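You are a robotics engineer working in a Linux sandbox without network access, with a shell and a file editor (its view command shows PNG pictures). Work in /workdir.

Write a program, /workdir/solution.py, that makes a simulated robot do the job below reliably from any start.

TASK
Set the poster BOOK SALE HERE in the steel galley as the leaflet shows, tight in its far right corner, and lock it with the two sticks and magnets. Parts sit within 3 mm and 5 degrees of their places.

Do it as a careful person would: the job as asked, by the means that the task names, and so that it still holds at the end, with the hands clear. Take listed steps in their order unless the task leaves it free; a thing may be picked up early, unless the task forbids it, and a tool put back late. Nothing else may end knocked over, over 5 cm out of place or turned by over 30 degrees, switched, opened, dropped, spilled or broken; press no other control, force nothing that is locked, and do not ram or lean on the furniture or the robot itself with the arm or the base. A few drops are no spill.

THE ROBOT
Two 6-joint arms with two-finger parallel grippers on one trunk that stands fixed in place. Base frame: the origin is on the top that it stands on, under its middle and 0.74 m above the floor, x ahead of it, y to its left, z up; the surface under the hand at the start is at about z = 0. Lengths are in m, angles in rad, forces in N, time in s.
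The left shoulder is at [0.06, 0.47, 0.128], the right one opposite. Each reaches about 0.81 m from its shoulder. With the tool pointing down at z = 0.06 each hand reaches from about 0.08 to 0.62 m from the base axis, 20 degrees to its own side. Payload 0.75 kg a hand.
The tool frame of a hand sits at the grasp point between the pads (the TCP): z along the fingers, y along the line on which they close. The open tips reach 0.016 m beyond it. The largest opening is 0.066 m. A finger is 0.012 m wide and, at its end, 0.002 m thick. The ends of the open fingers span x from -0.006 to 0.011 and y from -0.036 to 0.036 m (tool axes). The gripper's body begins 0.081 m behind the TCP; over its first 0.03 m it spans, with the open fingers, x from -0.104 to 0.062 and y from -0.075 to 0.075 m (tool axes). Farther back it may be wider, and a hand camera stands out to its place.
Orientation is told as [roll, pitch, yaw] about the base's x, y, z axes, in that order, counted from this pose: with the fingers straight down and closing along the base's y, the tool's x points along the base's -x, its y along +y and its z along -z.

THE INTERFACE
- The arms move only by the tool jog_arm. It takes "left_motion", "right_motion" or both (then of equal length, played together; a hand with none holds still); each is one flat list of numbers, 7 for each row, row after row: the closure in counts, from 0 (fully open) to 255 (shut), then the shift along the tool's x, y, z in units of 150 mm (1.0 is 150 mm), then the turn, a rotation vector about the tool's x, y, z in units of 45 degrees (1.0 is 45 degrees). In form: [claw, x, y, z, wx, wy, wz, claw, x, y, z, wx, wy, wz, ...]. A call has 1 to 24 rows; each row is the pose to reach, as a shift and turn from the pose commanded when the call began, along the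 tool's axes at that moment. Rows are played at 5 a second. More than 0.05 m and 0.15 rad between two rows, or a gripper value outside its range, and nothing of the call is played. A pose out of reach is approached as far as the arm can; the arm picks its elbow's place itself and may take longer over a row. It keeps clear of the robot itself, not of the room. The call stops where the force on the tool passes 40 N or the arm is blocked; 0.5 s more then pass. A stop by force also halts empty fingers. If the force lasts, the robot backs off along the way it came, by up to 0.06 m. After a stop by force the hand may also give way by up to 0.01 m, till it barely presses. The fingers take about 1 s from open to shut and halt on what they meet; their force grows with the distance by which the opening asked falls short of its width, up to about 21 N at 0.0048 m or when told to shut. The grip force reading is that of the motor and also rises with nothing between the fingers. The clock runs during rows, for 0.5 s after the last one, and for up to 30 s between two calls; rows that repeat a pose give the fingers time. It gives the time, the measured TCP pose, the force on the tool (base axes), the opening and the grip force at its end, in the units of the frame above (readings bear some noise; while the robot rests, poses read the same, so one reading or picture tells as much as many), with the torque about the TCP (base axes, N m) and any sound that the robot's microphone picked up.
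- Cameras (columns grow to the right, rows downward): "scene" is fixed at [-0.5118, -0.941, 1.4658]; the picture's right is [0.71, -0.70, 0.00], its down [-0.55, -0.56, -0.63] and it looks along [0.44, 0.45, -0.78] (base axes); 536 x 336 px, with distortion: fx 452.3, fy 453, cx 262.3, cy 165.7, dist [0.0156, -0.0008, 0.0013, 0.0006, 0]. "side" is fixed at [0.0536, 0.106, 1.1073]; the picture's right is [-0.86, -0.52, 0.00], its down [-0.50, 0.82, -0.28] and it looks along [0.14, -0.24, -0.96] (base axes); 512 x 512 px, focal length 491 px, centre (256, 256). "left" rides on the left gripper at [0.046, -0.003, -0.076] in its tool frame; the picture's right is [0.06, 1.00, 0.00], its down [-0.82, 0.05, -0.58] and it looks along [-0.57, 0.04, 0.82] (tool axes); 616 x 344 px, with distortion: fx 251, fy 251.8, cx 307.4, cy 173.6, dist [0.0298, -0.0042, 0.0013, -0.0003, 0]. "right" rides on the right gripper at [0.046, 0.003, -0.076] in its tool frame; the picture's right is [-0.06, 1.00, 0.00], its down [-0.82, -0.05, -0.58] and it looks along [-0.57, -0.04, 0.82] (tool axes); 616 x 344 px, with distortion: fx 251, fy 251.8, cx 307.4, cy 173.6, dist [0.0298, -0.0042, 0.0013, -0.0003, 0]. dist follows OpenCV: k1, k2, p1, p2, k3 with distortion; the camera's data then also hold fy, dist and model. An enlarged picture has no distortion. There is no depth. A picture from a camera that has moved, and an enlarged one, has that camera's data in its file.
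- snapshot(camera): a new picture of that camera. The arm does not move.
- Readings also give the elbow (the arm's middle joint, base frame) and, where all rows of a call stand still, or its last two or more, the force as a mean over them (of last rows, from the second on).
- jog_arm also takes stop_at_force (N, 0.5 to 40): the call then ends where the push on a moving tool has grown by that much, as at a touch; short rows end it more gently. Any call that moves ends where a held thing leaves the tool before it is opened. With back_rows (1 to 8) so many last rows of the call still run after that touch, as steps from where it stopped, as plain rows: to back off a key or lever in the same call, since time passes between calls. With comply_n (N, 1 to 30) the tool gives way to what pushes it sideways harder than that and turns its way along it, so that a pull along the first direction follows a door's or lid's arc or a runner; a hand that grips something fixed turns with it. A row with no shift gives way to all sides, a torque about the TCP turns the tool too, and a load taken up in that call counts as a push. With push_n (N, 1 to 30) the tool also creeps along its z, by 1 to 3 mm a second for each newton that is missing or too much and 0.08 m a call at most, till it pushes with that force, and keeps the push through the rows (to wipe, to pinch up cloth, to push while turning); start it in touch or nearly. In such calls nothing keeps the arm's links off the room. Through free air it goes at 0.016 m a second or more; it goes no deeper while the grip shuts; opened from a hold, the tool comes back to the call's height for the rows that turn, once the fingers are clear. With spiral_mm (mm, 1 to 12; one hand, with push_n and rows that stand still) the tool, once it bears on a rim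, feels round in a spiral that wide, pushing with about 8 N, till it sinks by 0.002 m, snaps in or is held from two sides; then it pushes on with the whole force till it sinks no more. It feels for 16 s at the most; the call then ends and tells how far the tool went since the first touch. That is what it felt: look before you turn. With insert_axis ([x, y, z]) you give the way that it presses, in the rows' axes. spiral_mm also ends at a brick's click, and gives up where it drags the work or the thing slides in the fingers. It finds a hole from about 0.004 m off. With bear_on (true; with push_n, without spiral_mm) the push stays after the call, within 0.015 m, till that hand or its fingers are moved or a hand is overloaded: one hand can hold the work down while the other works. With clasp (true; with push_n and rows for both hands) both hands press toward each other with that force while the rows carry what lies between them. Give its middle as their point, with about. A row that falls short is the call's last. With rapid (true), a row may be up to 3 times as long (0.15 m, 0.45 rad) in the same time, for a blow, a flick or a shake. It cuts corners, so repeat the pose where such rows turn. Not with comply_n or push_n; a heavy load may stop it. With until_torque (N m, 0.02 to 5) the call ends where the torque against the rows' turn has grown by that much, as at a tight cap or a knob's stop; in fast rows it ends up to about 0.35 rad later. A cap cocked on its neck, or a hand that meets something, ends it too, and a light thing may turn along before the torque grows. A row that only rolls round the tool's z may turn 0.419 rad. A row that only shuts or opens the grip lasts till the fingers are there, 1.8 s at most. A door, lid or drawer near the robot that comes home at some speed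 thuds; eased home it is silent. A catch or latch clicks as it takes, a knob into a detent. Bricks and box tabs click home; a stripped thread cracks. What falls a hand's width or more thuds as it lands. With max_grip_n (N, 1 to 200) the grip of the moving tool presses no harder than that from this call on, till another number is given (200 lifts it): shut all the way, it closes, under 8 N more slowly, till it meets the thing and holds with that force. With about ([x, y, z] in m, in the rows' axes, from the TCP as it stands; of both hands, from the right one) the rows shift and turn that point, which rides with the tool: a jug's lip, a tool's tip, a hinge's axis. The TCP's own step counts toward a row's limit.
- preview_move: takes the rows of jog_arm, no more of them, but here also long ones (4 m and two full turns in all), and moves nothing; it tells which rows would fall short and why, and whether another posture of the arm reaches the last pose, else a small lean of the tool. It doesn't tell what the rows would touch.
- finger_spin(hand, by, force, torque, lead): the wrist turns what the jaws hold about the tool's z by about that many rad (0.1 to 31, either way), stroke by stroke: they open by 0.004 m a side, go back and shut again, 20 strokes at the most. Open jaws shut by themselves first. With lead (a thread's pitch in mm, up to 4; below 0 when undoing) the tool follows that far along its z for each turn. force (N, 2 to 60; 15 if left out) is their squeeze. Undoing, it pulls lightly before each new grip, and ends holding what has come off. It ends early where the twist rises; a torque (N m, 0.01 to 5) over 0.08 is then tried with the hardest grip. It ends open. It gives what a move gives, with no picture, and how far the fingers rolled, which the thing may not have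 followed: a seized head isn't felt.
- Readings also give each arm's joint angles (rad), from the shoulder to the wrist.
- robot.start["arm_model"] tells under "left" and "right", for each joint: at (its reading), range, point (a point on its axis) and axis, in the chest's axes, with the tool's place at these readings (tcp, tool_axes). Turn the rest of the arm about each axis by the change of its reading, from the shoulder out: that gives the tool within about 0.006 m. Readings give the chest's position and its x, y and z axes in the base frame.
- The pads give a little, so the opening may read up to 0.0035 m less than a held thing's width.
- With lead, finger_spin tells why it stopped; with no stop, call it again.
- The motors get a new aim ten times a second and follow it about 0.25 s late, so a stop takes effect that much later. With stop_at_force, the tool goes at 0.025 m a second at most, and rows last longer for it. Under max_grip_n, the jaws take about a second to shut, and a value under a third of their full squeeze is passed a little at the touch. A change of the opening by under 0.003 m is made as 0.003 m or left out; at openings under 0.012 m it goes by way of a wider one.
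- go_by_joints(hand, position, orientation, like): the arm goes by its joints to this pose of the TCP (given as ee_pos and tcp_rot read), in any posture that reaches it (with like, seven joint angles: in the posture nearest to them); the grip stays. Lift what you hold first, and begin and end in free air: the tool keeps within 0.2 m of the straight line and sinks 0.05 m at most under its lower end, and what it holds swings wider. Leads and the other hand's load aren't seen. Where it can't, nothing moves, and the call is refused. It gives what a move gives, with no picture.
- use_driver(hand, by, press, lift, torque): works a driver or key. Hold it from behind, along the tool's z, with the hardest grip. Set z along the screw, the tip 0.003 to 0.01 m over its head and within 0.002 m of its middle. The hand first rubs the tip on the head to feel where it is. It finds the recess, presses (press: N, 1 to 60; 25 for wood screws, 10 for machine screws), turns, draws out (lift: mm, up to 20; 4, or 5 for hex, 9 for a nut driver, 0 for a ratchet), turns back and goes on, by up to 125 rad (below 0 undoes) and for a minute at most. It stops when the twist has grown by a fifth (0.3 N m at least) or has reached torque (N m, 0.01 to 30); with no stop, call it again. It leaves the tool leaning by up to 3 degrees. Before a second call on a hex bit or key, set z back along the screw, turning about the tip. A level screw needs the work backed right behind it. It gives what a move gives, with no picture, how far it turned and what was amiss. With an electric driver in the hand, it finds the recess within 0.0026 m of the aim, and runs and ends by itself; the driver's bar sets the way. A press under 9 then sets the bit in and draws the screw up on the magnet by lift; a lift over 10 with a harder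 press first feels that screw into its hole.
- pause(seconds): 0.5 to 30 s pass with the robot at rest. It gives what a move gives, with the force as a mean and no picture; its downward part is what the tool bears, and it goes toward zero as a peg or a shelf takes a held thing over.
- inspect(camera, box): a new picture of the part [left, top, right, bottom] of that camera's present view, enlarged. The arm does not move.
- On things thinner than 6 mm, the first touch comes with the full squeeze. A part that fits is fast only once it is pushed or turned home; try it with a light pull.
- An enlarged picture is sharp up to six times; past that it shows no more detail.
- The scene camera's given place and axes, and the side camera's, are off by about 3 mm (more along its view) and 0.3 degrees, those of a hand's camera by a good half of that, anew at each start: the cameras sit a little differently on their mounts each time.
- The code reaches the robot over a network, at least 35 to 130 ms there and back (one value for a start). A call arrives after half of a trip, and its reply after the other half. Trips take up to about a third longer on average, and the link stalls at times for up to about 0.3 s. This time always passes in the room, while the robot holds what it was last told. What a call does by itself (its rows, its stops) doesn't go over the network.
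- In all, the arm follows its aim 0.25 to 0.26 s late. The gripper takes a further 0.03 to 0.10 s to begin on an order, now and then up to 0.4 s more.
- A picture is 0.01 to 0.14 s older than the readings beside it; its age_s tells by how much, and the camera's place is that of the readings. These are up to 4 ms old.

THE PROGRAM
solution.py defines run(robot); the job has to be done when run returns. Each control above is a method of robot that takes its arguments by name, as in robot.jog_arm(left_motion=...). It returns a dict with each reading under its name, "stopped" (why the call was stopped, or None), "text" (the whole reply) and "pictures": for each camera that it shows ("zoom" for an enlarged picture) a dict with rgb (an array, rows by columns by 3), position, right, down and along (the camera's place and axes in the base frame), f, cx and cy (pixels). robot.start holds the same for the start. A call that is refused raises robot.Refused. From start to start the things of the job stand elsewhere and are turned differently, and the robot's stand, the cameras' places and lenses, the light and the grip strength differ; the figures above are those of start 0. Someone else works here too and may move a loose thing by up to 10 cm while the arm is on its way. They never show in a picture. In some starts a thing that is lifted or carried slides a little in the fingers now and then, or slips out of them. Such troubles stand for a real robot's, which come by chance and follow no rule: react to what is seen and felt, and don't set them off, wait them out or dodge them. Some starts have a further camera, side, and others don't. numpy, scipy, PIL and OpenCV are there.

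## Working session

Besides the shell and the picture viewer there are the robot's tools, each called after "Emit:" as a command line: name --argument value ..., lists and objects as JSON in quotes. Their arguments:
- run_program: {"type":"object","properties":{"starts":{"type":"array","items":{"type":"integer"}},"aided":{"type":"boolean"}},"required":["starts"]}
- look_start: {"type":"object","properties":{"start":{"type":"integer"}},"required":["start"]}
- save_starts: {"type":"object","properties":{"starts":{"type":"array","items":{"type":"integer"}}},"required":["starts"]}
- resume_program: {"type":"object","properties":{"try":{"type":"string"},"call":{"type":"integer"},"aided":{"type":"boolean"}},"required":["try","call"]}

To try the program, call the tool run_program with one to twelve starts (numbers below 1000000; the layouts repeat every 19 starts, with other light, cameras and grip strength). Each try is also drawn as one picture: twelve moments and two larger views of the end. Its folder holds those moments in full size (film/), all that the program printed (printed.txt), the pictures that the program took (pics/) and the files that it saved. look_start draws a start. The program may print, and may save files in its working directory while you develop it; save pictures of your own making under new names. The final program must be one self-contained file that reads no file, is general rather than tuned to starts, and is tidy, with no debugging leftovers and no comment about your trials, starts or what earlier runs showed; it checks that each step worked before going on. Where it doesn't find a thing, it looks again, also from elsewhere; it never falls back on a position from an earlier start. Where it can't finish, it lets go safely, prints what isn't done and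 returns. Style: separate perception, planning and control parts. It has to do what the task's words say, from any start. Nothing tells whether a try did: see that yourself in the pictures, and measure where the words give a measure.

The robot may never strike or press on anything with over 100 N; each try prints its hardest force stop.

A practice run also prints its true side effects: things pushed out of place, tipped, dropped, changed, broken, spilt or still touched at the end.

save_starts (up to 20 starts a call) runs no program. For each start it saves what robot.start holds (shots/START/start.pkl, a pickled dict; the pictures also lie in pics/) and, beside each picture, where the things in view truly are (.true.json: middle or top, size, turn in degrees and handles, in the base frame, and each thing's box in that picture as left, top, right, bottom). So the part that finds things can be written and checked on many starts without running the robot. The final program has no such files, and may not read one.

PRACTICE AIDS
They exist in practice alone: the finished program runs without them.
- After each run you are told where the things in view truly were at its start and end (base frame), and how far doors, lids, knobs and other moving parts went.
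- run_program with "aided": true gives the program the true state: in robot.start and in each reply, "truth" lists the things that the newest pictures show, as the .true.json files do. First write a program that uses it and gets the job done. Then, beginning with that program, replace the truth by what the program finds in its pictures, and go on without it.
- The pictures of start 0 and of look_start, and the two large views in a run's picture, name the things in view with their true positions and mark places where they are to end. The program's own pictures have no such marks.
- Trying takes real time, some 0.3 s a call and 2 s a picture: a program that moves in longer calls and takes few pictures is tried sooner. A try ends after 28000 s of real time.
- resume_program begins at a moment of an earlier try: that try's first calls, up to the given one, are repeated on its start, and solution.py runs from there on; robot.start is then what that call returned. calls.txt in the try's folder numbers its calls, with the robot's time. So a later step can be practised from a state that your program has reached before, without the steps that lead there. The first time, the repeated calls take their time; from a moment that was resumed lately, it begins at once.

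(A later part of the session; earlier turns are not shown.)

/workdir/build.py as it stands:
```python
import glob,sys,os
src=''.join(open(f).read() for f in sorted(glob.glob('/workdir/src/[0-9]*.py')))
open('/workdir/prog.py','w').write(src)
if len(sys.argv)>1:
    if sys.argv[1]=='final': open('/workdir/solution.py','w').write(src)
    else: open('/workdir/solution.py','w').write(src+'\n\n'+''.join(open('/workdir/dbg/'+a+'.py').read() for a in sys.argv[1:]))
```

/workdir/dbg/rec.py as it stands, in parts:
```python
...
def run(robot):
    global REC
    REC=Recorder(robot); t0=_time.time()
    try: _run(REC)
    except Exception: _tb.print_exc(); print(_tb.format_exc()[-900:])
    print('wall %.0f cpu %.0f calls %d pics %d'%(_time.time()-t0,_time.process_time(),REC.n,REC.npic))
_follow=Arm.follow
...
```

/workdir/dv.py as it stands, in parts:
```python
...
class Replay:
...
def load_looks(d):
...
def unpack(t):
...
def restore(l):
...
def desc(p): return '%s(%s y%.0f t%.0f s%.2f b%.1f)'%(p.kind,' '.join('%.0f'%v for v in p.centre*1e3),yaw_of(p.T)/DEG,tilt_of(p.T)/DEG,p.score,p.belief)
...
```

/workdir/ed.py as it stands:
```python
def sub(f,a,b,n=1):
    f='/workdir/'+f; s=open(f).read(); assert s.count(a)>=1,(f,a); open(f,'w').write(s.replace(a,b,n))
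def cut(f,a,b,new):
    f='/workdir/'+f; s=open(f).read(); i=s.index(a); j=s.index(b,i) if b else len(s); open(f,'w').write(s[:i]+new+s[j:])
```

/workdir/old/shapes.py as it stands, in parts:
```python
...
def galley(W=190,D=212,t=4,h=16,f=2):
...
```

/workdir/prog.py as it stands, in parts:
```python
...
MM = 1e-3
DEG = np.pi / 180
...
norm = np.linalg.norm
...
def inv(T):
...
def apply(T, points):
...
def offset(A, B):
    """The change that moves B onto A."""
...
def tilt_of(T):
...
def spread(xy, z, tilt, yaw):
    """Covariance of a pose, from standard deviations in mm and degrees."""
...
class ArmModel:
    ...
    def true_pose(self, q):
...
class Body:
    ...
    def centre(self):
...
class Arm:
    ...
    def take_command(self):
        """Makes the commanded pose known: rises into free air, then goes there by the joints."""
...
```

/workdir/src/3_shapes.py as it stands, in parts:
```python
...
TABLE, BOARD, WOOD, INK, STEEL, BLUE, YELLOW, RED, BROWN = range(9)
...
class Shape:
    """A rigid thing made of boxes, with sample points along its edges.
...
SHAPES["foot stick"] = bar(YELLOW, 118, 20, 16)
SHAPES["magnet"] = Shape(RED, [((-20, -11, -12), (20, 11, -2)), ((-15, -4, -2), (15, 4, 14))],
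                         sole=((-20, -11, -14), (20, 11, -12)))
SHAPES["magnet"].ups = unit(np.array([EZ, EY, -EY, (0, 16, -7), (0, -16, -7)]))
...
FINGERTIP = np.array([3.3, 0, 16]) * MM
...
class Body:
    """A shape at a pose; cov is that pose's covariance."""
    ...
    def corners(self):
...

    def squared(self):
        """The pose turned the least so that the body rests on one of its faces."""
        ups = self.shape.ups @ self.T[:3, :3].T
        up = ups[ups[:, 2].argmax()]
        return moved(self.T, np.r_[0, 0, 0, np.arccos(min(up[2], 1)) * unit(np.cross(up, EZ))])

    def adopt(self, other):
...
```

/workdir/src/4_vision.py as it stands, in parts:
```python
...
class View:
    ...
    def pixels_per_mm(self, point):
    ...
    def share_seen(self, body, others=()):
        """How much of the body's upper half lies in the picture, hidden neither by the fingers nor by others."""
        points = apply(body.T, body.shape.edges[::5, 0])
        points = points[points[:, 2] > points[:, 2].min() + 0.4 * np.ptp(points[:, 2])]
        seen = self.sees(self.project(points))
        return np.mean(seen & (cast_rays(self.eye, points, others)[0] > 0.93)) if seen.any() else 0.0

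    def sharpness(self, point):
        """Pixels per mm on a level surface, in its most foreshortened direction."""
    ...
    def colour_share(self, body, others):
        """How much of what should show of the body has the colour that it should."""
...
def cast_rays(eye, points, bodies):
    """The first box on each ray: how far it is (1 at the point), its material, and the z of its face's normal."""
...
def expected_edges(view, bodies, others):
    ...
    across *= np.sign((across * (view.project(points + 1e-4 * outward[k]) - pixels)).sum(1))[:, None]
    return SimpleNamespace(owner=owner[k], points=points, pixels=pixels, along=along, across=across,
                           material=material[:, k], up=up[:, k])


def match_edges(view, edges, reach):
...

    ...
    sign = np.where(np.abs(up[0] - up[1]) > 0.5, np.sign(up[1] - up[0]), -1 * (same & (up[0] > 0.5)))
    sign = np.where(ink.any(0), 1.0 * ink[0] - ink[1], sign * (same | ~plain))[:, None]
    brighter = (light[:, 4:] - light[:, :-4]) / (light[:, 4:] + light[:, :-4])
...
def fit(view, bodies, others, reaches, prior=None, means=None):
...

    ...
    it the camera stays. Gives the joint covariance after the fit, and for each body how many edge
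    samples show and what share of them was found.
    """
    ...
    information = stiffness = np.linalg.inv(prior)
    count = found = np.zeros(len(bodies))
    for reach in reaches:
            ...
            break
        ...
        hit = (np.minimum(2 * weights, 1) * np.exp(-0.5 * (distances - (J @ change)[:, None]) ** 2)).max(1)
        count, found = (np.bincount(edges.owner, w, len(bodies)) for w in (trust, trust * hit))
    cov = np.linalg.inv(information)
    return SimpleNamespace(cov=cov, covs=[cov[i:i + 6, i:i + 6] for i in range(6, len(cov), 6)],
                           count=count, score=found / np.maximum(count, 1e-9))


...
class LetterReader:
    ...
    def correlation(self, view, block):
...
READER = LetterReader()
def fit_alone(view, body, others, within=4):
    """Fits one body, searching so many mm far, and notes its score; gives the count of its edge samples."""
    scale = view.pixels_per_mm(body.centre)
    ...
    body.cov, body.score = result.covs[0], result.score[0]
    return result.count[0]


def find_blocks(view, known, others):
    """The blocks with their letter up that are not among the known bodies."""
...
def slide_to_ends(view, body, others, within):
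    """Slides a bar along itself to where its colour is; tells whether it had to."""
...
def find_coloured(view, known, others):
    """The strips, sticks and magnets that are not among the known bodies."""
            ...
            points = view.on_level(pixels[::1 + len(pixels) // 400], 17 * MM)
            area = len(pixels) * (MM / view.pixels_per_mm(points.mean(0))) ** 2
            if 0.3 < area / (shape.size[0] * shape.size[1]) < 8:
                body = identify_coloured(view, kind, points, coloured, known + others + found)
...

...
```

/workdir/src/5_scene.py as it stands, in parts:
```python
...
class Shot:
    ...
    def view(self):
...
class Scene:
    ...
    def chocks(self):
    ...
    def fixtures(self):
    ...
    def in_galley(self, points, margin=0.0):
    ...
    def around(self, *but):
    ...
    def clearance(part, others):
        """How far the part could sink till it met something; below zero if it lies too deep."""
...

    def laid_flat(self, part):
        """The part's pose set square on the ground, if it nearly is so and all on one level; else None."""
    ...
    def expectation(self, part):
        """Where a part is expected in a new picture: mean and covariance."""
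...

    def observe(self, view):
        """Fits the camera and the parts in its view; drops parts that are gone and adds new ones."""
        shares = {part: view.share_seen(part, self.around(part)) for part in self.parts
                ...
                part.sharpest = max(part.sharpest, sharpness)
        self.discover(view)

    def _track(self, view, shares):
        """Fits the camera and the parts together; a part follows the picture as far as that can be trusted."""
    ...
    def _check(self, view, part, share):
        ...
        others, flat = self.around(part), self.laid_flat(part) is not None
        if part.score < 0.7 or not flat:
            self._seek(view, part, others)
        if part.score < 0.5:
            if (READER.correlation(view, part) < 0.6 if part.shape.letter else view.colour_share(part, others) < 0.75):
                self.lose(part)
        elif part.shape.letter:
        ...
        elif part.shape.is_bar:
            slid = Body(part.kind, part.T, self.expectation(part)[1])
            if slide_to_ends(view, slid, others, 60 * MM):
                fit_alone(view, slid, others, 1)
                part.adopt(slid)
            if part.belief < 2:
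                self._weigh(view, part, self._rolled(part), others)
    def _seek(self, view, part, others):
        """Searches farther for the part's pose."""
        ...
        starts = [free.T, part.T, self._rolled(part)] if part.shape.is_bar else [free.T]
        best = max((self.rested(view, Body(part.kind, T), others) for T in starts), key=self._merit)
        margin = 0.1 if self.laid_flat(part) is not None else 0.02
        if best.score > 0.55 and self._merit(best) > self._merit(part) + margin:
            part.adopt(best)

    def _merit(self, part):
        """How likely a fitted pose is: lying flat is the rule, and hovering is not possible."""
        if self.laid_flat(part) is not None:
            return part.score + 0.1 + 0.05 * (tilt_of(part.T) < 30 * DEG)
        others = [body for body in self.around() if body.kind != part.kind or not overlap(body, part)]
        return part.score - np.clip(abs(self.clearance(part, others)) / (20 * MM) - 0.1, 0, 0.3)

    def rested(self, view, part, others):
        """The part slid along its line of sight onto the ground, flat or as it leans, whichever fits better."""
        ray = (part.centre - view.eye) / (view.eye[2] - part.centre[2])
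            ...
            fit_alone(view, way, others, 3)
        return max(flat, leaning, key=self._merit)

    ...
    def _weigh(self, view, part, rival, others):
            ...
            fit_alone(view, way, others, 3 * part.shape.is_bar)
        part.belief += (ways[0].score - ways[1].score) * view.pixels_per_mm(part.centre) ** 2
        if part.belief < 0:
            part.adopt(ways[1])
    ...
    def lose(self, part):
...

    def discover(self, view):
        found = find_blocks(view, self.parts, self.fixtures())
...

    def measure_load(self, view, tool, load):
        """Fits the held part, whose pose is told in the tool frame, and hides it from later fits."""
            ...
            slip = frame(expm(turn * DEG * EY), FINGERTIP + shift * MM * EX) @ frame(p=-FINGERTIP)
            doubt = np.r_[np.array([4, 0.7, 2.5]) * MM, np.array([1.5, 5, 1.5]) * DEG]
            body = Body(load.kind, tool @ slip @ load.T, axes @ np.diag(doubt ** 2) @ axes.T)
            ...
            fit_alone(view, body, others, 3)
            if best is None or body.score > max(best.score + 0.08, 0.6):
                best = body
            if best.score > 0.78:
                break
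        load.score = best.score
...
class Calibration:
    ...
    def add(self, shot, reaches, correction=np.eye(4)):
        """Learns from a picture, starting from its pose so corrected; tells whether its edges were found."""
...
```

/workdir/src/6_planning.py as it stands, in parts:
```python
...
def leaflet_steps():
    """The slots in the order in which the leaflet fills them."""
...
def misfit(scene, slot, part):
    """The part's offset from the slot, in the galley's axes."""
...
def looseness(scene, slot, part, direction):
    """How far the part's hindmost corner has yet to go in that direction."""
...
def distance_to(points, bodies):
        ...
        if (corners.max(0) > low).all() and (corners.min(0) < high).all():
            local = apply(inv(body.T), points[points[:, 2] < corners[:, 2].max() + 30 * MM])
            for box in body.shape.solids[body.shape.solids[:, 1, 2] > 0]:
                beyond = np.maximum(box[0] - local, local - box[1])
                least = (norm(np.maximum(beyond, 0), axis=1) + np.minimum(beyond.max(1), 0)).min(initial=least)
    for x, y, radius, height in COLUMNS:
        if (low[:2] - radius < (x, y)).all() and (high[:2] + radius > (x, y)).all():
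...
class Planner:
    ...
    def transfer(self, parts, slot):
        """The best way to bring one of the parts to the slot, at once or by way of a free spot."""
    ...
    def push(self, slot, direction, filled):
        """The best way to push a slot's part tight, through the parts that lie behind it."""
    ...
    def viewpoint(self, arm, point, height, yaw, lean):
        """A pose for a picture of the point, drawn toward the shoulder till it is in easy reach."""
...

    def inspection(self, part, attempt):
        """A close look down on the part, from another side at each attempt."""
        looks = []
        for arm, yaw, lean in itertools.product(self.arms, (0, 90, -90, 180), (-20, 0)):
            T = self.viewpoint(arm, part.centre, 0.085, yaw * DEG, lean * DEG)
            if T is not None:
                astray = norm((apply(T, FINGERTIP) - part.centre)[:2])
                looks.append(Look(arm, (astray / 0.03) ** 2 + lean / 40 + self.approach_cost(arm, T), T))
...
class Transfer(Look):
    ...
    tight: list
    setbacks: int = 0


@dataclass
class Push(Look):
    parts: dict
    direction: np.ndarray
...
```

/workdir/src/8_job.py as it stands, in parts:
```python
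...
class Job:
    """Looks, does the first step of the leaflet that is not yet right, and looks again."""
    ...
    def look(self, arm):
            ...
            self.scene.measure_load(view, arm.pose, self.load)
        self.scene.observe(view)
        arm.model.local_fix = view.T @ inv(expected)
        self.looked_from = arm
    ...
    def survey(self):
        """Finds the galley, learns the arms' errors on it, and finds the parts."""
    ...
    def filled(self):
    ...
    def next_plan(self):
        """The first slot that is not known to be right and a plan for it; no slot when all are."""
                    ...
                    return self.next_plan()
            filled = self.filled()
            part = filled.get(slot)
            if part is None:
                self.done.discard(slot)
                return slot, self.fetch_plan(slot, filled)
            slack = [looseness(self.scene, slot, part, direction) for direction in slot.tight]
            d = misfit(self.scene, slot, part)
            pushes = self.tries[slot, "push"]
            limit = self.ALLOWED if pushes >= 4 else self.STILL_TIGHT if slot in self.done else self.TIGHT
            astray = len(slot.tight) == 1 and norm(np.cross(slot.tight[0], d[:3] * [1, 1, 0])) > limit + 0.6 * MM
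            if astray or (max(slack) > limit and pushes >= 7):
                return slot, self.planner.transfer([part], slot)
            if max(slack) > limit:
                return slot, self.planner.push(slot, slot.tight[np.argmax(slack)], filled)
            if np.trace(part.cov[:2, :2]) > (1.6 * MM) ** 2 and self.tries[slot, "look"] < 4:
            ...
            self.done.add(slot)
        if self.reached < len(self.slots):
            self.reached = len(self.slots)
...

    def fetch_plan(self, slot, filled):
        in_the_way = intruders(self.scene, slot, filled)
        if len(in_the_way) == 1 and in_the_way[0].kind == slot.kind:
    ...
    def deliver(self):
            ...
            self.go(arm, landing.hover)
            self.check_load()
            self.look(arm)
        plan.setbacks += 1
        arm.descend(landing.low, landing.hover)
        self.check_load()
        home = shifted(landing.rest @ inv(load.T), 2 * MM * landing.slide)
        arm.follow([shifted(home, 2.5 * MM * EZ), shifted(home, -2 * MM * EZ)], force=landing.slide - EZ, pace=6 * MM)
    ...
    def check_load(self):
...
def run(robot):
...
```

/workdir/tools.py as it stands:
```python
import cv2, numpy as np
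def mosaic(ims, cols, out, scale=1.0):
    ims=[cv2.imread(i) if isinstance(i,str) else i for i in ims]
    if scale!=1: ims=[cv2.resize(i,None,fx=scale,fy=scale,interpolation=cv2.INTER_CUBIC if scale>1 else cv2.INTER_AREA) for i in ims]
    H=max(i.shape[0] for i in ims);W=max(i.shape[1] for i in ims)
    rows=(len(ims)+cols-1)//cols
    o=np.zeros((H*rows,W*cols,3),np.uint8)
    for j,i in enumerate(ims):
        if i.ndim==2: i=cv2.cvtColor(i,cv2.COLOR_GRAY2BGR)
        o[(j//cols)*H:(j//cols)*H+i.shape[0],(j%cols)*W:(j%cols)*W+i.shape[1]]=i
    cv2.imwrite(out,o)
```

```bash
cd /workdir && cp -r src old/src_ctx4 && cat > /tmp/e1.py <<'E'
from ed import *
# shapes
sub('src/3_shapes.py','''SHAPES["magnet"] = Shape(RED, [((-20, -11, -12), (20, 11, -2)), ((-15, -4, -2), (15, 4, 14))],
                         sole=((-20, -11, -14), (20, 11, -12)))''','''SHAPES["magnet"] = Shape(RED, [((-20, -11, -12), (20, 11, -2)), ((-14.5, -3.7, -2), (14.5, 3.7, 13.6))],
                         has_edge=lambda point, axis: abs(point[0]) > 15 or abs(point[1]) > 4 or point[2] > 0,
                         sole=((-20, -11, -14), (20, 11, -12)))''')
sub('src/3_shapes.py','''    def squared(self):''','''    def distance(self, points):
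        """The least distance from the points to what the body has above its base; below zero inside it."""
        local, least = apply(inv(self.T), points), np.inf
        for box in self.shape.solids[self.shape.solids[:, 1, 2] > 0 if self.kind == "galley" else ...]:
            beyond = np.maximum(box[0] - local, local - box[1])
            least = (norm(np.maximum(beyond, 0), axis=1) + np.minimum(beyond.max(1), 0)).min(initial=least)
        return least

    def squared(self):''')
sub('src/3_shapes.py','''"""The least distance from the points to what the body has above its base; below zero inside it."""''','''"""The least distance from the points to the body, the galley's floor aside; below zero inside it."""''')
sub('src/6_planning.py','''            local = apply(inv(body.T), points[points[:, 2] < corners[:, 2].max() + 30 * MM])
            for box in body.shape.solids[body.shape.solids[:, 1, 2] > 0]:
                beyond = np.maximum(box[0] - local, local - box[1])
                least = (norm(np.maximum(beyond, 0), axis=1) + np.minimum(beyond.max(1), 0)).min(initial=least)
''','''            least = min(least, body.distance(points[points[:, 2] < corners[:, 2].max() + 30 * MM]))
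''')
# vision
sub('src/4_vision.py','''    return SimpleNamespace(owner=owner[k], points=points, pixels=pixels, along=along, across=across,
                           material=material[:, k], up=up[:, k])''','''    lengthwise = np.array([body.T[:3, 0] for body in bodies])[owner[k]]
    return SimpleNamespace(owner=owner[k], points=points, pixels=pixels, along=along, across=across,
                           material=material[:, k], up=up[:, k], is_end=np.abs((lengthwise * edges[k, 1]).sum(1)) < 0.5)''')
sub('src/4_vision.py','''    sign = np.where(ink.any(0), 1.0 * ink[0] - ink[1], sign * (same | ~plain))[:, None]''','''    sign = np.where(ink.any(0), 1.0 * ink[0] - ink[1], sign * (same | ~plain) * (edges.material[0] != RED))[:, None]''')
sub('src/4_vision.py','''    samples show and what share of them was found.''','''    samples show, what share of them was found, and how many of those lie at its ends.''')
sub('src/4_vision.py','''    count = found = np.zeros(len(bodies))''','''    count = found = ends = np.zeros(len(bodies))''')
sub('src/4_vision.py','''        count, found = (np.bincount(edges.owner, w, len(bodies)) for w in (trust, trust * hit))''','''        count, found, ends = (np.bincount(edges.owner, trust * w, len(bodies)) for w in (1, hit, hit * edges.is_end))''')
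sub('src/4_vision.py','''score=found / np.maximum(count, 1e-9))''','''score=found / np.maximum(count, 1e-9), ends=ends)''')
sub('src/4_vision.py','''and notes its score; gives the count of its edge samples."""''','''and notes its score; tells how much was found of its ends."""''')
sub('src/4_vision.py','''    return result.count[0]''','''    return result.ends[0]''')
sub('src/4_vision.py','''            area = len(pixels) * (MM / view.pixels_per_mm(points.mean(0))) ** 2
            if 0.3 < area / (shape.size[0] * shape.size[1]) < 8:''','''            scale = view.pixels_per_mm(points.mean(0))
            if scale > 0.45 and 0.3 < len(pixels) * (MM / scale) ** 2 / (shape.size[0] * shape.size[1]) < 8:''')
# scene
sub('src/5_scene.py','''    def laid_flat(self, part):''','''    def clashes(self, part, others):
        """Whether the part would have to reach into another one or into the galley's wall."""
        points = apply(part.T, part.shape.core)
        return any(other.distance(points) < -1.5 * MM for other in others
                   if other is self.galley or (other in self.parts and norm(other.centre - part.centre) < 0.15))

    def laid_flat(self, part):''')
sub('src/5_scene.py','''    def observe(self, view):
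        """Fits the camera and the parts in its view; drops parts that are gone and adds new ones."""''','''    def observe(self, view, hints=()):
        """Fits the camera and the parts in its view; drops parts that are gone and adds new ones."""''')
sub('src/5_scene.py','''        self.discover(view)

''','''        self.discover(view, hints)

''')
sub('src/5_scene.py','''            slid = Body(part.kind, part.T, self.expectation(part)[1])
            if slide_to_ends(view, slid, others, 60 * MM):
                fit_alone(view, slid, others, 1)
                part.adopt(slid)
''','''            kept, slid = (Body(part.kind, part.T, self.expectation(part)[1]) for _ in range(2))
            if slide_to_ends(view, slid, others, 60 * MM) and not self.clashes(slid, others):
                if fit_alone(view, slid, others, 1) > 1.5 * fit_alone(view, kept, others, 1) + 1.5:
                    part.adopt(slid)
''')
cut('src/5_scene.py','''        best = max((self.rested(view, Body(part.kind, T), others) for T in starts), key=self._merit)''','''    def rested(self''','''        best = max((self.rested(view, Body(part.kind, T), others) for T in starts),
                   key=lambda way: self._merit(way, others))
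        margin = 0.02 if self.laid_flat(part) is None else 0.2 if self.in_galley(part.centre) else 0.1
        if best.score > 0.55 and self._merit(best, others) > max(self._merit(part, others) + margin, 0.4):
            part.adopt(best)

    def _merit(self, part, others):
        """How likely a fitted pose is: lying flat is the rule, and neither hovering nor sharing room is possible."""
        merit = part.score - 0.5 * self.clashes(part, others)
        if self.laid_flat(part) is not None:
            return merit + 0.1 + 0.05 * (tilt_of(part.T) < 30 * DEG)
        return merit - np.clip(abs(self.clearance(part, others)) / (20 * MM) - 0.1, 0, 0.3)

''')
sub('src/5_scene.py','''        return max(flat, leaning, key=self._merit)''','''        return max(flat, leaning, key=lambda way: self._merit(way, others))''')
sub('src/5_scene.py','''        part.belief += (ways[0].score - ways[1].score) * view.pixels_per_mm(part.centre) ** 2
''','''        if not self.clashes(ways[1], others):
            part.belief += (ways[0].score - ways[1].score) * view.pixels_per_mm(part.centre) ** 2
''')
cut('src/5_scene.py','''    def discover(self, view):''','''    def measure_load''','''    def discover(self, view, hints):
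        """Adds the parts that show at the hinted poses, where lost parts were, or anywhere else."""
        for hint in [*hints, *self.lost]:
            if view.sharpness(hint.centre) > 0.6 and view.share_seen(hint, self.around()) > 0.5:
                self._admit(view, self.rested(view, hint, self.around()), 0.8)
        found = find_blocks(view, self.parts, self.fixtures())
        for part in found + find_coloured(view, self.parts + found + [self.chocks()], [self.galley, self.board]):
            ways = (part, self.rested(view, part, self.around()))
            self._admit(view, max(ways, key=lambda way: self._merit(way, self.around())), 0.45)

    def _admit(self, view, part, least):
        printed = any((np.abs(apply(inv(sheet.T), part.centre) - sheet.shape.boxes[0].mean(0))
                       < sheet.shape.size / 2 + [0, 0, 0.1]).all() for sheet in self.leaflet)
        if printed or self.clashes(part, self.around()) or self._merit(part, self.around()) < least:
            return
        part.sharpest = view.sharpness(part.centre)
        self.parts.append(part)
        alike = [other for other in self.lost if other.kind == part.kind]
        if alike:
            self.lost.remove(min(alike, key=lambda other: norm(other.centre - part.centre)))

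''')
sub('src/5_scene.py','''            if best is None or body.score > max(best.score + 0.08, 0.6):
                best = body
            if best.score > 0.78:
                break''','''            if best is None or body.score > max(best.score + 0.15, 0.65):
                best = body
            if best.score > 0.72:
                break''')
# planning
sub('src/6_planning.py','''    def inspection(self, part, attempt):
        """A close look down on the part, from another side at each attempt."""''','''    def inspection(self, point, attempt):
        """A close look down on the point, from another side at each attempt."""''')
sub('src/6_planning.py','''            T = self.viewpoint(arm, part.centre, 0.085, yaw * DEG, lean * DEG)''','''            T = self.viewpoint(arm, point, 0.085, yaw * DEG, lean * DEG)''')
sub('src/6_planning.py','''(apply(T, FINGERTIP) - part.centre)[:2])''','''(apply(T, FINGERTIP) - point)[:2])''')
# job
sub('src/8_job.py','''        self.scene.observe(view)
        arm.model.local_fix''','''        emptied = [slot for slot in self.slots if slot in self.done and slot not in self.filled()]
        self.scene.observe(view, [Body(slot.kind, self.scene.galley.T @ slot.T) for slot in emptied])
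        arm.model.local_fix''')
cut('src/8_job.py','''            filled = self.filled()
            part = filled.get(slot)''','''        if self.reached < len(self.slots):''','''            filled = self.filled()
            part, looks = filled.get(slot), self.tries[slot, "look"]
            fault = "missing" if part is None else self.fault(slot, part)
            unsure = part and np.trace(part.cov[:2, :2]) > (1.8 * MM) ** 2
            if looks < 3 and (slot in self.done if fault else unsure):
                return slot, self.planner.inspection(apply(self.scene.galley.T, slot.T[:3, 3]), looks)
            if fault:
                self.done.discard(slot)
                return slot, self.remedy(slot, filled, fault)
            if unsure:
                part.cov = spread(1, 0.5, 1, 1)
            self.tries[slot, "look"] = 0
            self.done.add(slot)
''')
sub('src/8_job.py','''    def fetch_plan(self, slot, filled):
        in_the_way''','''    def fault(self, slot, part):
        """What is amiss with the part in the slot, if anything."""
        pushes = self.tries[slot, "push"]
        limit = self.ALLOWED if pushes >= 4 else self.STILL_TIGHT if slot in self.done else self.TIGHT
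        if max(looseness(self.scene, slot, part, direction) for direction in slot.tight) > limit:
            return "loose" if pushes < 7 else "astray"
        sideways = norm(np.cross(slot.tight[0], misfit(self.scene, slot, part)[:3] * [1, 1, 0]))
        return "astray" if len(slot.tight) == 1 and sideways > limit + 0.4 * MM else None

    def remedy(self, slot, filled, fault):
        if fault == "loose":
            direction = max(slot.tight, key=lambda direction: looseness(self.scene, slot, filled[slot], direction))
            return self.planner.push(slot, direction, filled)
        if fault == "astray":
            return self.planner.transfer([filled[slot]], slot)
        in_the_way''')
E
python /tmp/e1.py && cat > t12.py <<'E'
# t12.py run... : replay the looks of a run through the present perception, carrying the scene along where no action lies between
from dv import *
for r in sys.argv[1:]:
    L=load_looks(glob.glob('runs/'+r)[0]); t=time.time(); print('==',r); sl=leaflet_steps()
    for n,l in L.items():
        sc,shot,load=restore(l); before={p:p.T for p in sc.parts}; T0=load and load.T; v=shot.view()
        if load: sc.measure_load(v,shot.model.true_pose(shot.q),load)
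        sc.observe(v); out=[]
        out+=['GONE '+desc(p) for p in before if p not in sc.parts]+['NEW '+desc(p) for p in sc.parts if p not in before]
        out+=['MOVED %s %s'%(desc(p),(offset(p.T,T)*[1e3,1e3,1e3,57,57,57]).round()) for p,T in before.items() if p in sc.parts and norm(offset(p.T,T)*[1,1,1,.03,.03,.03])>(0.003 if sc.in_galley(p.centre) else 0.007)]
        if load and (load.score<0.75 or norm(offset(load.T,T0)*[1,1,1,.05,.05,.05])>0.004 or load.kind=='magnet'): out.append('LOAD %s %s s%.2f'%(load.kind,(offset(load.T,T0)*[1e3,1e3,1e3,57,57,57]).round(1),load.score))
        if out: print(n,*out)
E
(python t12.py 011_start0 011_start2 > tmp/o1.txt 2>&1 &  sleep 2; python t12.py 011_start3 011_start4 > tmp/o2.txt 2>&1; wait); cat tmp/o1.txt tmp/o2.txt | sed 's/  */ /g' | cut -c1-210
```

```text
== 011_start0
76 GONE L(311 161 21 y-116 t0 s0.00 b0.0)
78 NEW L(254 122 21 y-113 t2 s0.89 b0.0)
123 GONE E(375 -163 25 y-69 t0 s0.27 b0.0)
147 LOAD magnet [ 1.7 -0. -0.9 -1.1 5. -0.6] s0.79
148 LOAD magnet [ -0.1 0.1 0.4 0.5 -10.5 1.1] s0.68
152 LOAD magnet [ 0.5 0. -0.4 -0.5 5. -0.6] s0.71
155 LOAD magnet [ 2. 0.2 -0.6 0.1 -0.4 -0.1] s0.91
158 GONE foot stick(282 -65 21 y90 t0 s0.34 b3.0) MOVED side stick(364 -54 21 y0 t8 s0.91 b2.2) [ 0. -0. -0. -8. 1. 1.]
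159 NEW foot stick(281 -124 22 y-90 t2 s0.87 b0.0) MOVED side stick(363 -54 21 y-0 t0 s0.98 b2.2) [-0. -0. 0. 8. -1. -0.]
== 011_start2
69 LOAD L [-0.8 0.1 0.2 -1.3 0.7 -0.3] s0.75
87 MOVED strip(343 31 20 y-89 t14 s0.96 b3.2) [ 1. 1. -1. -0. -14. 0.]
88 MOVED strip(342 31 21 y-89 t0 s0.82 b3.2) [-1. -0. 1. 0. 14. -0.]
== 011_start3
30 MOVED side stick(382 -215 17 y-92 t4 s0.99 b0.6) [ 1. 0. -2. -4. -86. 1.]
40 MOVED O(212 397 18 y93 t27 s0.94 b0.0) [ 1. -3. 6. -26. -3. -4.]
103 MOVED E(301 -82 24 y-90 t0 s0.93 b0.0) [-2. 2. -0. -0. 0. 0.]
130 GONE strip(339 -69 21 y91 t0 s0.41 b2.0)
131 GONE strip(334 -57 21 y96 t0 s0.33 b2.0)
134 NEW E(340 -28 53 y-90 t22 s0.53 b0.0)
139 MOVED E(366 -19 25 y-90 t0 s0.93 b0.0) [ 0. 3. 0. -0. -0. -0.] MOVED E(350 -20 25 y-90 t0 s0.61 b0.0) [ 0. 3. 0. -0. 0. -1.]
141 MOVED foot stick(284 -70 21 y89 t0 s0.56 b2.3) [-0. -7. -0. -0. -0. -1.]
145 GONE foot stick(284 -11 21 y90 t0 s0.29 b2.3)
146 NEW foot stick(285 -70 21 y-90 t0 s0.88 b0.0)
152 GONE foot stick(285 -130 21 y-90 t0 s0.35 b0.1) NEW foot stick(284 -69 22 y-89 t3 s0.88 b0.0) MOVED R(315 -54 25 y-90 t0 s0.77 b0.0) [-2. 1. -4. 0. 3. 0.]
156 MOVED E(365 -19 25 y-90 t0 s0.88 b0.0) [ 0. 3. -0. -0. -0. -0.] MOVED side stick(366 6 21 y-0 t0 s0.87 b2.1) [ 0. 4. 0. 0. 0. -0.] MOVED E(350 -20 25 y-90 t0 s0.63 b0.0) [-0. 3. -0. -0. 0. -0.]
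158 MOVED E(350 -23 25 y-91 t0 s0.72 b0.0) [-0. -3. -0. 0. 0. 0.]
162 MOVED E(365 -19 25 y-90 t0 s0.93 b0.0) [ 0. 4. -0. -0. -0. -0.] MOVED side stick(366 6 21 y0 t0 s0.81 b2.1) [ 0. 4. 0. -0. 0. 0.] MOVED E(350 -19 25 y-90 t0 s0.66 b0.0) [ 0. 4. -0. -0. -0. -0.]
164 MOVED E(350 -23 25 y-91 t0 s0.70 b0.0) [-0. -3. -0. 0. -0. -1.]
166 MOVED E(365 -20 25 y-90 t0 s0.88 b0.0) [ 0. 3. -0. -0. 0. -0.] MOVED side stick(366 5 21 y0 t0 s0.82 b2.1) [ 0. 3. 0. -0. 0. -0.] MOVED E(350 -20 25 y-90 t0 s0.69 b0.0) [ 0. 3. -0. -0. 0. 0.]
179 MOVED E(366 -18 25 y-90 t0 s0.83 b0.0) [ 0. 4. -0. -0. -0. -0.] MOVED side stick(366 7 21 y0 t0 s0.81 b2.1) [-0. 4. 0. -0. 0. 0.] MOVED E(350 -18 25 y-90 t0 s0.64 b0.0) [ 0. 4. 0. -0. -0. -0.]
== 011_start4
31 MOVED B(407 -109 25 y-90 t0 s0.87 b0.0) [-3. -0. 0. -0. -0. -0.]
50 LOAD strip [-1.2 0.1 0.3 -0.3 1.8 -0.3] s0.66
54 MOVED E(167 -280 12 y-173 t0 s0.82 b0.0) [ 1. -2. 7. -5. -3. 0.]
67 GONE foot stick(496 -198 17 y89 t0 s0.09 b0.5)
68 MOVED foot stick(496 -270 18 y-91 t7 s0.83 b0.2) [ 2. 18. 0. 0. -9. 0.]
```

```bash
cd /workdir && python - <<'E'
from dv import *
def trace(run,kind,xy,ns):
    L=load_looks('runs/'+run)
    for n in ns:
        ps=[unpack(t) for t in L[n]['parts'] if t[0]==kind]; p=min(ps,key=lambda p:norm(p.centre[:2]*1e3-xy)); print('before',n,desc(p),np.sqrt(np.diag(p.cov))[:3]*1e3,'%.2f'%p.sharpest)
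trace('011_start3','strip',(340,-70),range(126,132)); trace('011_start2','strip',(340,30),range(85,90))
E
RAW=1 S=1.1 python see.py 011_start2 87 | cut -c1-10; cp tmp/a.png tmp/b.png;  RAW=1 S=1.1 python see.py 011_start3 127 129 | cut -c1-10;python -c "
import cv2,numpy as np
cv2.imwrite('tmp/a.png',np.vstack([cv2.imread('tmp/b.png'),cv2.imread('tmp/a.png')]))"
```

```text
before 126 strip(340 -69 21 y91 t0 s0.73 b2.0) [0.46 0.4  0.2 ] 1.68
before 127 strip(340 -69 21 y91 t0 s0.00 b2.0) [0.7  0.66 0.2 ] 1.68
before 128 strip(340 -69 21 y91 t0 s0.00 b2.0) [0.71 0.68 0.2 ] 1.68
before 129 strip(339 -69 21 y91 t0 s0.52 b2.0) [0.67 0.66 0.2 ] 1.68
before 130 strip(339 -69 21 y91 t0 s0.52 b2.0) [0.67 0.66 0.2 ] 1.68
before 131 strip(334 -57 21 y96 t0 s0.57 b2.0) [1.56 1.8  0.19] 1.68
before 85 strip(342 30 21 y-89 t0 s0.68 b3.2) [0.54 0.42 0.18] 1.49
before 86 strip(342 30 21 y-89 t0 s0.75 b3.2) [1.54 1.53 0.19] 1.49
before 87 strip(342 30 21 y-89 t0 s0.80 b3.2) [0.39 0.39 0.2 ] 1.49
before 88 strip(343 31 20 y-89 t14 s0.96 b3.2) [0.53 1.41 1.45] 1.49
before 89 strip(342 31 21 y-89 t0 s0.82 b3.2) [0.27 0.6  0.2 ] 1.61
87 B 0.3 -
127 B 0.3 
129 B 0.2 
```

View /workdir/tmp/a.png

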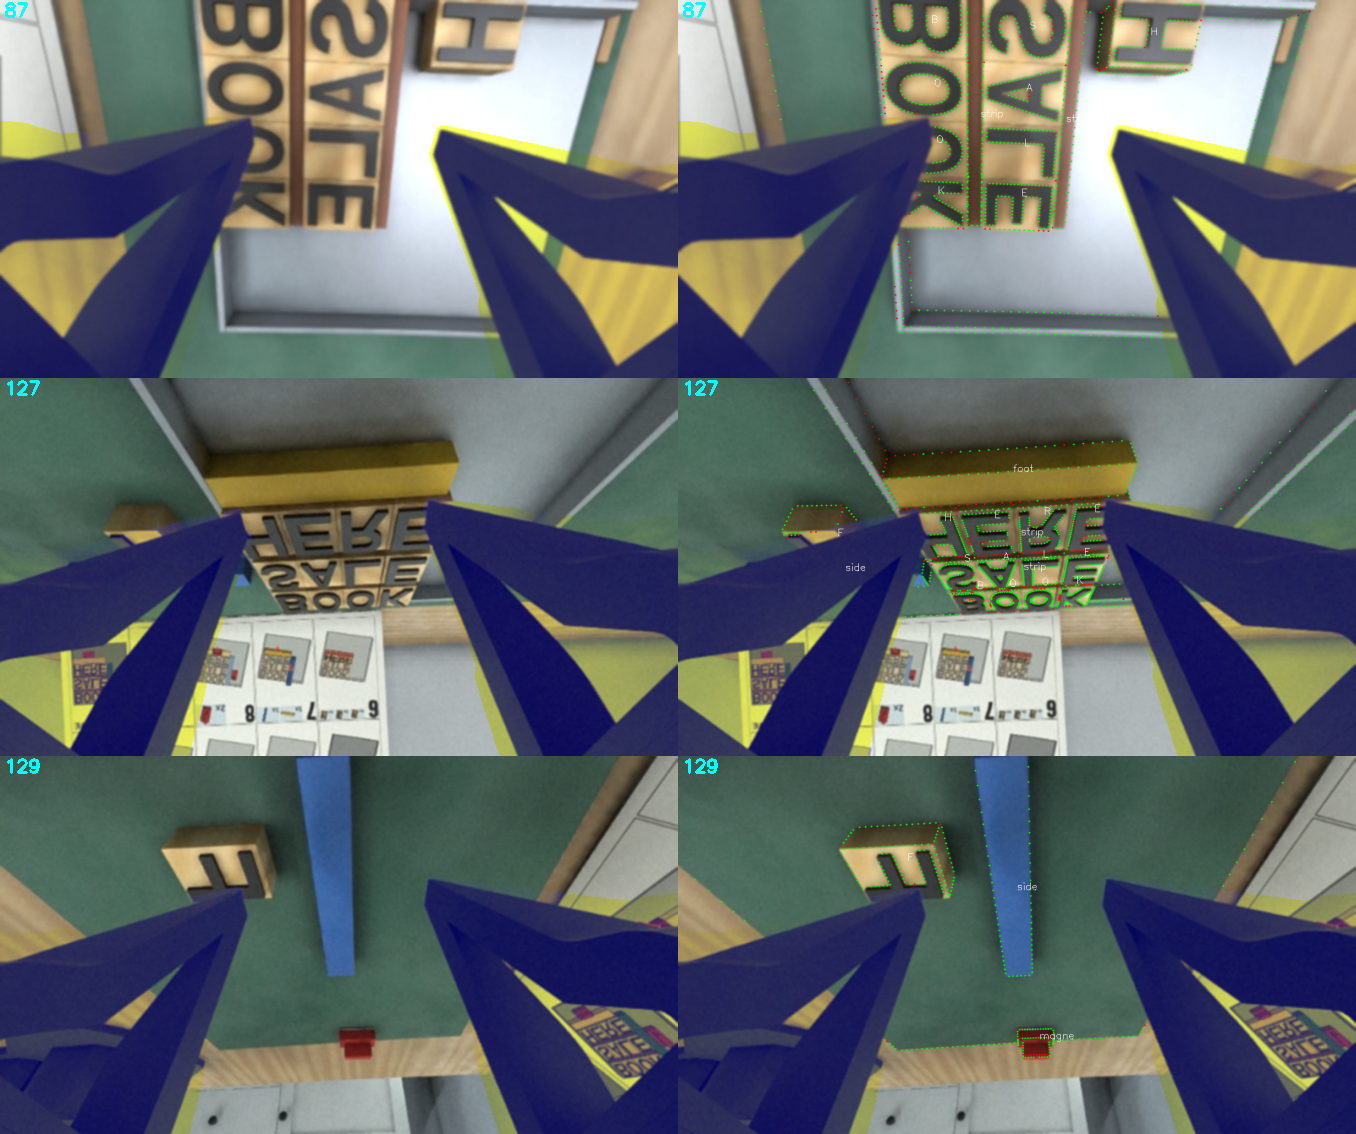

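```bash
cd /workdir && cat > /tmp/e2.py <<'E'
from ed import *
sub('src/4_vision.py','''        return np.mean(seen & (cast_rays(self.eye, points, others)[0] > 0.93)) if seen.any() else 0.0''','''        reach = 1 - 3 * MM / norm(points - self.eye, axis=1)
        return np.mean(seen & (cast_rays(self.eye, points, others)[0] > reach)) if seen.any() else 0.0''')
sub('src/5_scene.py','''        if part.score < 0.7 or not flat:
            self._seek(view, part, others)
        if part.score < 0.5:
            if (READER.correlation(view, part) < 0.6 if part.shape.letter else view.colour_share(part, others) < 0.75):
                self.lose(part)''','''        slack = 0.15 * (flat and self.in_galley(part.centre))  # close neighbours blur a part's edges
        if part.score < 0.7 - slack or not flat:
            self._seek(view, part, others)
        if part.score < 0.5:
            likeness = READER.correlation(view, part) if part.shape.letter else view.colour_share(part, others) - 0.15
            if part.score < 0.5 - slack and likeness < 0.6 - slack:
                self.lose(part)''')
sub('src/5_scene.py','''            self._admit(view, max(ways, key=lambda way: self._merit(way, self.around())), 0.45)''','''            part = max(ways, key=lambda way: self._merit(way, self.around()))
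            self._admit(view, part, 0.75 if self.in_galley(part.centre) else 0.45)''')
sub('src/5_scene.py','''            doubt = np.r_[np.array([4, 0.7, 2.5]) * MM, np.array([1.5, 5, 1.5]) * DEG]''','''            doubt = np.r_[np.array([4, 0.7, 2]) * MM, np.array([1, 5 if best else 1.5, 1]) * DEG]''')
E
python /tmp/e2.py && (python t12.py 011_start0 011_start2 > tmp/o1.txt 2>&1 &  sleep 2; python t12.py 011_start3 011_start4 > tmp/o2.txt 2>&1; wait); cat tmp/o1.txt tmp/o2.txt | sed 's/  */ /g' | cut -c1-130 | grep -v "^1[3-7][0-9] MOVED E"; python t2.py runs/011_start0 runs/011_start3 runs/008_start1 | cut -c1-250
```

```text
== 011_start0
76 GONE L(311 161 21 y-116 t0 s0.00 b0.0)
78 NEW L(254 122 21 y-113 t2 s0.88 b0.0)
147 LOAD magnet [ 2.1 -0. -1.7 -0.3 1.7 -0.4] s0.68
148 LOAD magnet [-0.6 0.3 3.2 0.3 -0.6 0.3] s0.59
152 LOAD magnet [ 1.2 0. -1.4 -0. 1. -0.4] s0.62
155 LOAD magnet [ 2. 0.2 -0.5 0.1 -0.3 -0.1] s0.91
158 GONE foot stick(282 -65 21 y90 t0 s0.34 b3.0)
159 NEW foot stick(281 -124 23 y-90 t3 s0.89 b0.0) MOVED side stick(363 -54 21 y-0 t0 s0.98 b2.2) [-0. -0. 0. 8. -1. -0.]
== 011_start2
69 LOAD L [-0.7 0.1 0.2 -0.9 0.6 -0.2] s0.74
88 MOVED strip(342 31 21 y-89 t0 s0.82 b3.2) [-1. -0. 1. 0. 14. -0.]
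== 011_start3
30 MOVED side stick(382 -215 17 y-92 t4 s0.99 b0.6) [ 1. 0. -2. -4. -86. 1.]
40 MOVED O(212 397 18 y93 t27 s0.94 b0.0) [ 1. -3. 6. -26. -3. -4.]
103 MOVED E(301 -82 24 y-90 t0 s0.93 b0.0) [-2. 2. -0. -0. 0. 0.]
141 MOVED foot stick(284 -70 21 y89 t0 s0.56 b2.3) [-0. -7. -0. -0. -0. -1.]
145 GONE foot stick(284 -11 21 y90 t0 s0.29 b2.3)
146 NEW foot stick(285 -70 21 y-90 t0 s0.88 b0.0)
152 GONE foot stick(285 -130 21 y-90 t0 s0.36 b0.1) MOVED R(315 -54 25 y-90 t0 s0.77 b0.0) [-2. 1. -4. 0. 3. 0.]
== 011_start4
31 MOVED B(407 -109 25 y-90 t0 s0.87 b0.0) [-3. -0. 0. -0. -0. -0.]
50 LOAD strip [ 0.3 0.1 -0.5 -0.2 1.3 -0.3] s0.65
54 MOVED E(167 -280 12 y-173 t0 s0.82 b0.0) [ 1. -2. 7. -5. -3. 0.]
67 GONE foot stick(496 -198 17 y89 t0 s0.09 b0.5)
68 MOVED foot stick(496 -270 18 y-91 t7 s0.83 b0.2) [ 2. 18. 0. 0. -9. 0.]
galley [ 432.92 -183.99   13.  ] -0.16 board [-79.   95.1] [array([-0.42,  0.03])] t 16.4
[ 0.25 -0.03  0.15 -1.71  1.84 -0.14] [ 0.2   0.23 -0.27  0.05  0.06  0.12] [-3.52 -0.36  0.91]
[-0.99 -0.44  0.09  3.27  1.22  3.44] [ 0.53 -0.32  0.13  0.3   0.23  0.11] [ 1.47  0.68 -1.22]
0 mean [-6.04 -2.87 -0.35 -0.14] sd [1.15 0.51 0.74 0.67] extra [('magnet', [366, 275, 23], 0), ('F', [327, -245, 21], 0), ('magnet', [371, -439, 23], 0), ('P', [249, 194, 21], 0)]
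     B e=[-8.6 -3.2  0.5] dyaw=-1 tilt 17/17 sc 0.94
galley [ 436.38 -128.56   13.  ] 0.16 board [-79.27  95.99] [array([-0.42,  0.03])] t 18.2
[-0.99 -0.15 -0.03  2.36  1.38 -0.82] [ 0.22 -0.01 -0.03  0.28 -0.18  0.04] [ 0.52 -0.47  0.06]
[-1.36 -0.46  0.61  2.73  1.32  1.27] [ 0.37  0.01 -0.88  0.12 -0.35  0.11] [-0.87 -0.08 -0.67]
3 mean [-3.4   2.39 -0.39  0.44] sd [1.31 1.13 1.28 1.03] extra [('magnet', [476, 268, 23], 0), ('F', [330, -190, 21], 0), ('magnet', [386, -420, 23], 0), ('P', [251, 249, 21], 0)]
     O e=[-6.9  5.1 -4.6] dyaw=4 tilt 1/27 sc 0.70
     side stick e=[-1.9  5.1  2. ] dyaw=1 tilt 90/0 sc 0.81
galley [ 440.08 -126.15   13.  ] 0.21 board [-79.03  96.24] [array([-0.42,  0.03])] t 11.2
[-0.17  0.08 -0.57  1.64 -0.51  1.49] [ 0.05 -0.1   0.29  0.34  0.23  0.01] [-2.23 -0.84 -0.32]
[ 0.12  0.01  0.16 -2.1   0.64  1.09] [-0.15  0.07 -0.49 -0.   -0.04  0.01] [-2.25 -1.29  1.88]
1 mean [ 0.56  4.06 -0.43 -0.13] sd [1.18 0.42 0.21 0.54] extra [('magnet', [503, 293, 24], 4), ('F', [334, -187, 21], 0), ('magnet', [390, -491, 14], 0), ('P', [254, 250, 21], 0)]
```

```bash
cd /workdir && grep -A9 "^\[270 p69.*plan" runs/011_start0/log.txt | cut -c1-170; grep -A9 "^\[561 p136.*plan" runs/011_start0/log.txt | cut -c1-170
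```

```text
[270 p69 t460] plan letter 2 (A) of SALE FETCH right cost 0.0 A(279 -60 25 y-90 t0 s0.95 b0.0) w 42 gap 66 lean -0 cpu 0.1
[271 p69 t462]    follow r [  0.    0.6 -23. ] to [278.6 -60.4  48. ] miss [ 0.2 -0.2 -0.4] rot 0.0  gap 65.6
[272 p69 t463]    follow r [ -0.2   0.2 -23.6] to [278.6 -60.4  24. ] miss [0.5 0.8 1. ] rot 0.1  gap 65.6
[273 p69 t465]    grip 0 -> 41.0
[274 p69 t467]    follow r [-0.4 -0.8 47. ] to [278.6 -60.4  72. ] miss [-0.2  0.1  1.3] rot 0.2  gap 41.0
[275 p69 t469]    follow r [ 73.1 -68.6  -5.1] to [ 352.1 -131.    69. ] miss [0.1 0.3 0. ] rot 0.1  gap 41.0
[276 p70 t469]   look r fix [ 0.2  2.  -0.4] 0.3 cpu 0.2 load [ 2.3  0.  -0.5] [-0.2 -0.4  0.1] s0.88 | K 0.4 0.1 -0.2 s0.81; stri 0.1 0.1 -0.2 s0.87; S 0.3 0.0 0.3 s0.91
[277 p70 t471]    follow r [  0.2  -3.  -20.3] to [ 352.  -133.3   48.5] miss [0.9 0.1 0.1] rot 0.2  gap 41.0
[278 p70 t472]    follow r [ -0.9  -0.1 -20.1] to [ 352.  -133.3   28.5] miss [1.2 0.5 0.2] rot 0.1  gap 41.0
[279 p70 t475]    follow r [-1.2 -9.5 -6.2] to [ 352.  -142.3   22.5] miss [0.3 3.9 2.3] rot 0.5 F gap 41.0
[561 p136 t980] plan the side stick FETCH right cost 0.0 side stick(398 -299 17 y-90 t0 s0.92 b2.2) w 20 gap 44 lean -0 cpu 0.1
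[562 p136 t982]    follow r [  1.7  -1.8 -24.3] to [ 398.4 -263.8   41.4] miss [0.5 0.3 0.4] rot 0.1  gap 44.0
[563 p136 t984]    follow r [ -0.6  -0.3 -24.4] to [ 398.5 -263.8   17.4] miss [0.5 0.  1. ] rot 0.1  gap 44.0
[564 p136 t985]    grip 0 -> 19.1
[565 p136 t987]    follow r [-0.7 -0.1 46.8] to [ 398.4 -263.8   65.4] miss [1.4 0.6 0.2] rot 0.2  gap 19.1
[566 p136 t991]    follow r [-79.  229.2   1.4] to [318.2 -39.7  66.7] miss [0.7 1.2 0.7] rot 0.1  gap 19.1
[567 p137 t991]   look r fix [-1.6  0.6 -0.4] 0.3 cpu 0.2 load [ 3.4 -0.1 -0.3] [-0.  -0.4  0.1] s0.96 | R 0.2 -0.2 -0.1 s0.86; E 0.3 0.4 -0.0 s0.94; foot 0.4 0.0 0.0 s0.
[568 p137 t992]    follow r [  4.7   0.2 -20.1] to [321.6 -37.6  46.7] miss [-1. -0.  0.] rot 0.2  gap 19.1
[569 p137 t994]    follow r [  1.  -0. -20.] to [321.6 -37.6  26.7] miss [-0.5  0.2  0.4] rot 0.2  gap 19.1
[570 p137 t996]    follow r [12.5 -0.3 -6.4] to [333.6 -37.6  20.7] miss [-2.5 -0.5  2. ] rot 0.4 F gap 19.1
```

```bash
cd /workdir && cat > /tmp/e3.py <<'E'
from ed import *
sub('src/8_job.py','''            self.check_load()
            self.look(arm)
''','''            self.check_load()
            grasped = load.T
            self.look(arm)
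            if plan.is_nudge and norm(offset(load.T, grasped) * [1, 1, 1, 0.05, 0.05, 0.05]) < 5 * MM:
                load.T = grasped  # the arm errs alike in lifting and in setting down on the same spot
''')
sub('src/6_planning.py','''    setbacks: int = 0
''','''    setbacks: int = 0

    @property
    def is_nudge(self):
        return norm(offset(self.part.T, self.place) * [1, 1, 1, 0.05, 0.05, 0.05]) < 10 * MM
''')
sub('src/8_job.py','''        limit = self.ALLOWED if pushes >= 4 else self.STILL_TIGHT if slot in self.done else self.TIGHT
''','''        limit = self.STILL_TIGHT if slot in self.done else self.TIGHT
        if pushes >= 4 or self.tries[slot, "all"] >= 8:
            limit = self.ALLOWED
''')
sub('src/8_job.py','''limit + 0.4 * MM else None''','''limit + 0.3 * MM else None''')
E
python /tmp/e3.py && sed -i "s/print('wall %.0f cpu %.0f calls %d pics %d'%(_time.time()-t0,_time.process_time(),REC.n,REC.npic))/print('wall %.0f cpu %.0f calls %d pics %d MB %d'%(_time.time()-t0,_time.process_time(),REC.n,REC.npic,__import__('resource').getrusage(0).ru_maxrss\/1024))/" dbg/rec.py && python build.py rec full && timeout 300 python t3.py 0 2>&1 | tail -4 | cut -c1-150; python - <<'E'
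import sys; sys.path.insert(0,'/workdir')
from dv import *
import resource
rb=Replay('runs/011_start0',strict=False); job=Job(rb)
for a in job.arms: a.take_command()
job.survey(); job.next_plan(); print(resource.getrusage(0).ru_maxrss/1024)
E
free -m
```

```text
look letter 1 (B) of BOOK right 0.7
magnet fetch right 0.8 [ 371. -439.   23.] w 8 gap 32 lean -0 standoff 0 lc 0.0 0.1s
magnet fetch left 2.6 [366. 275.  23.] w 8 gap 32 lean -21 standoff 0 lc 0.1 0.1s
look letter 1 (B) of BOOK right 0.7
185.62890625
               total        used        free      shared  buff/cache   available
Mem:            3984         348        3297          13         572        3636
Swap:              0           0           0
```

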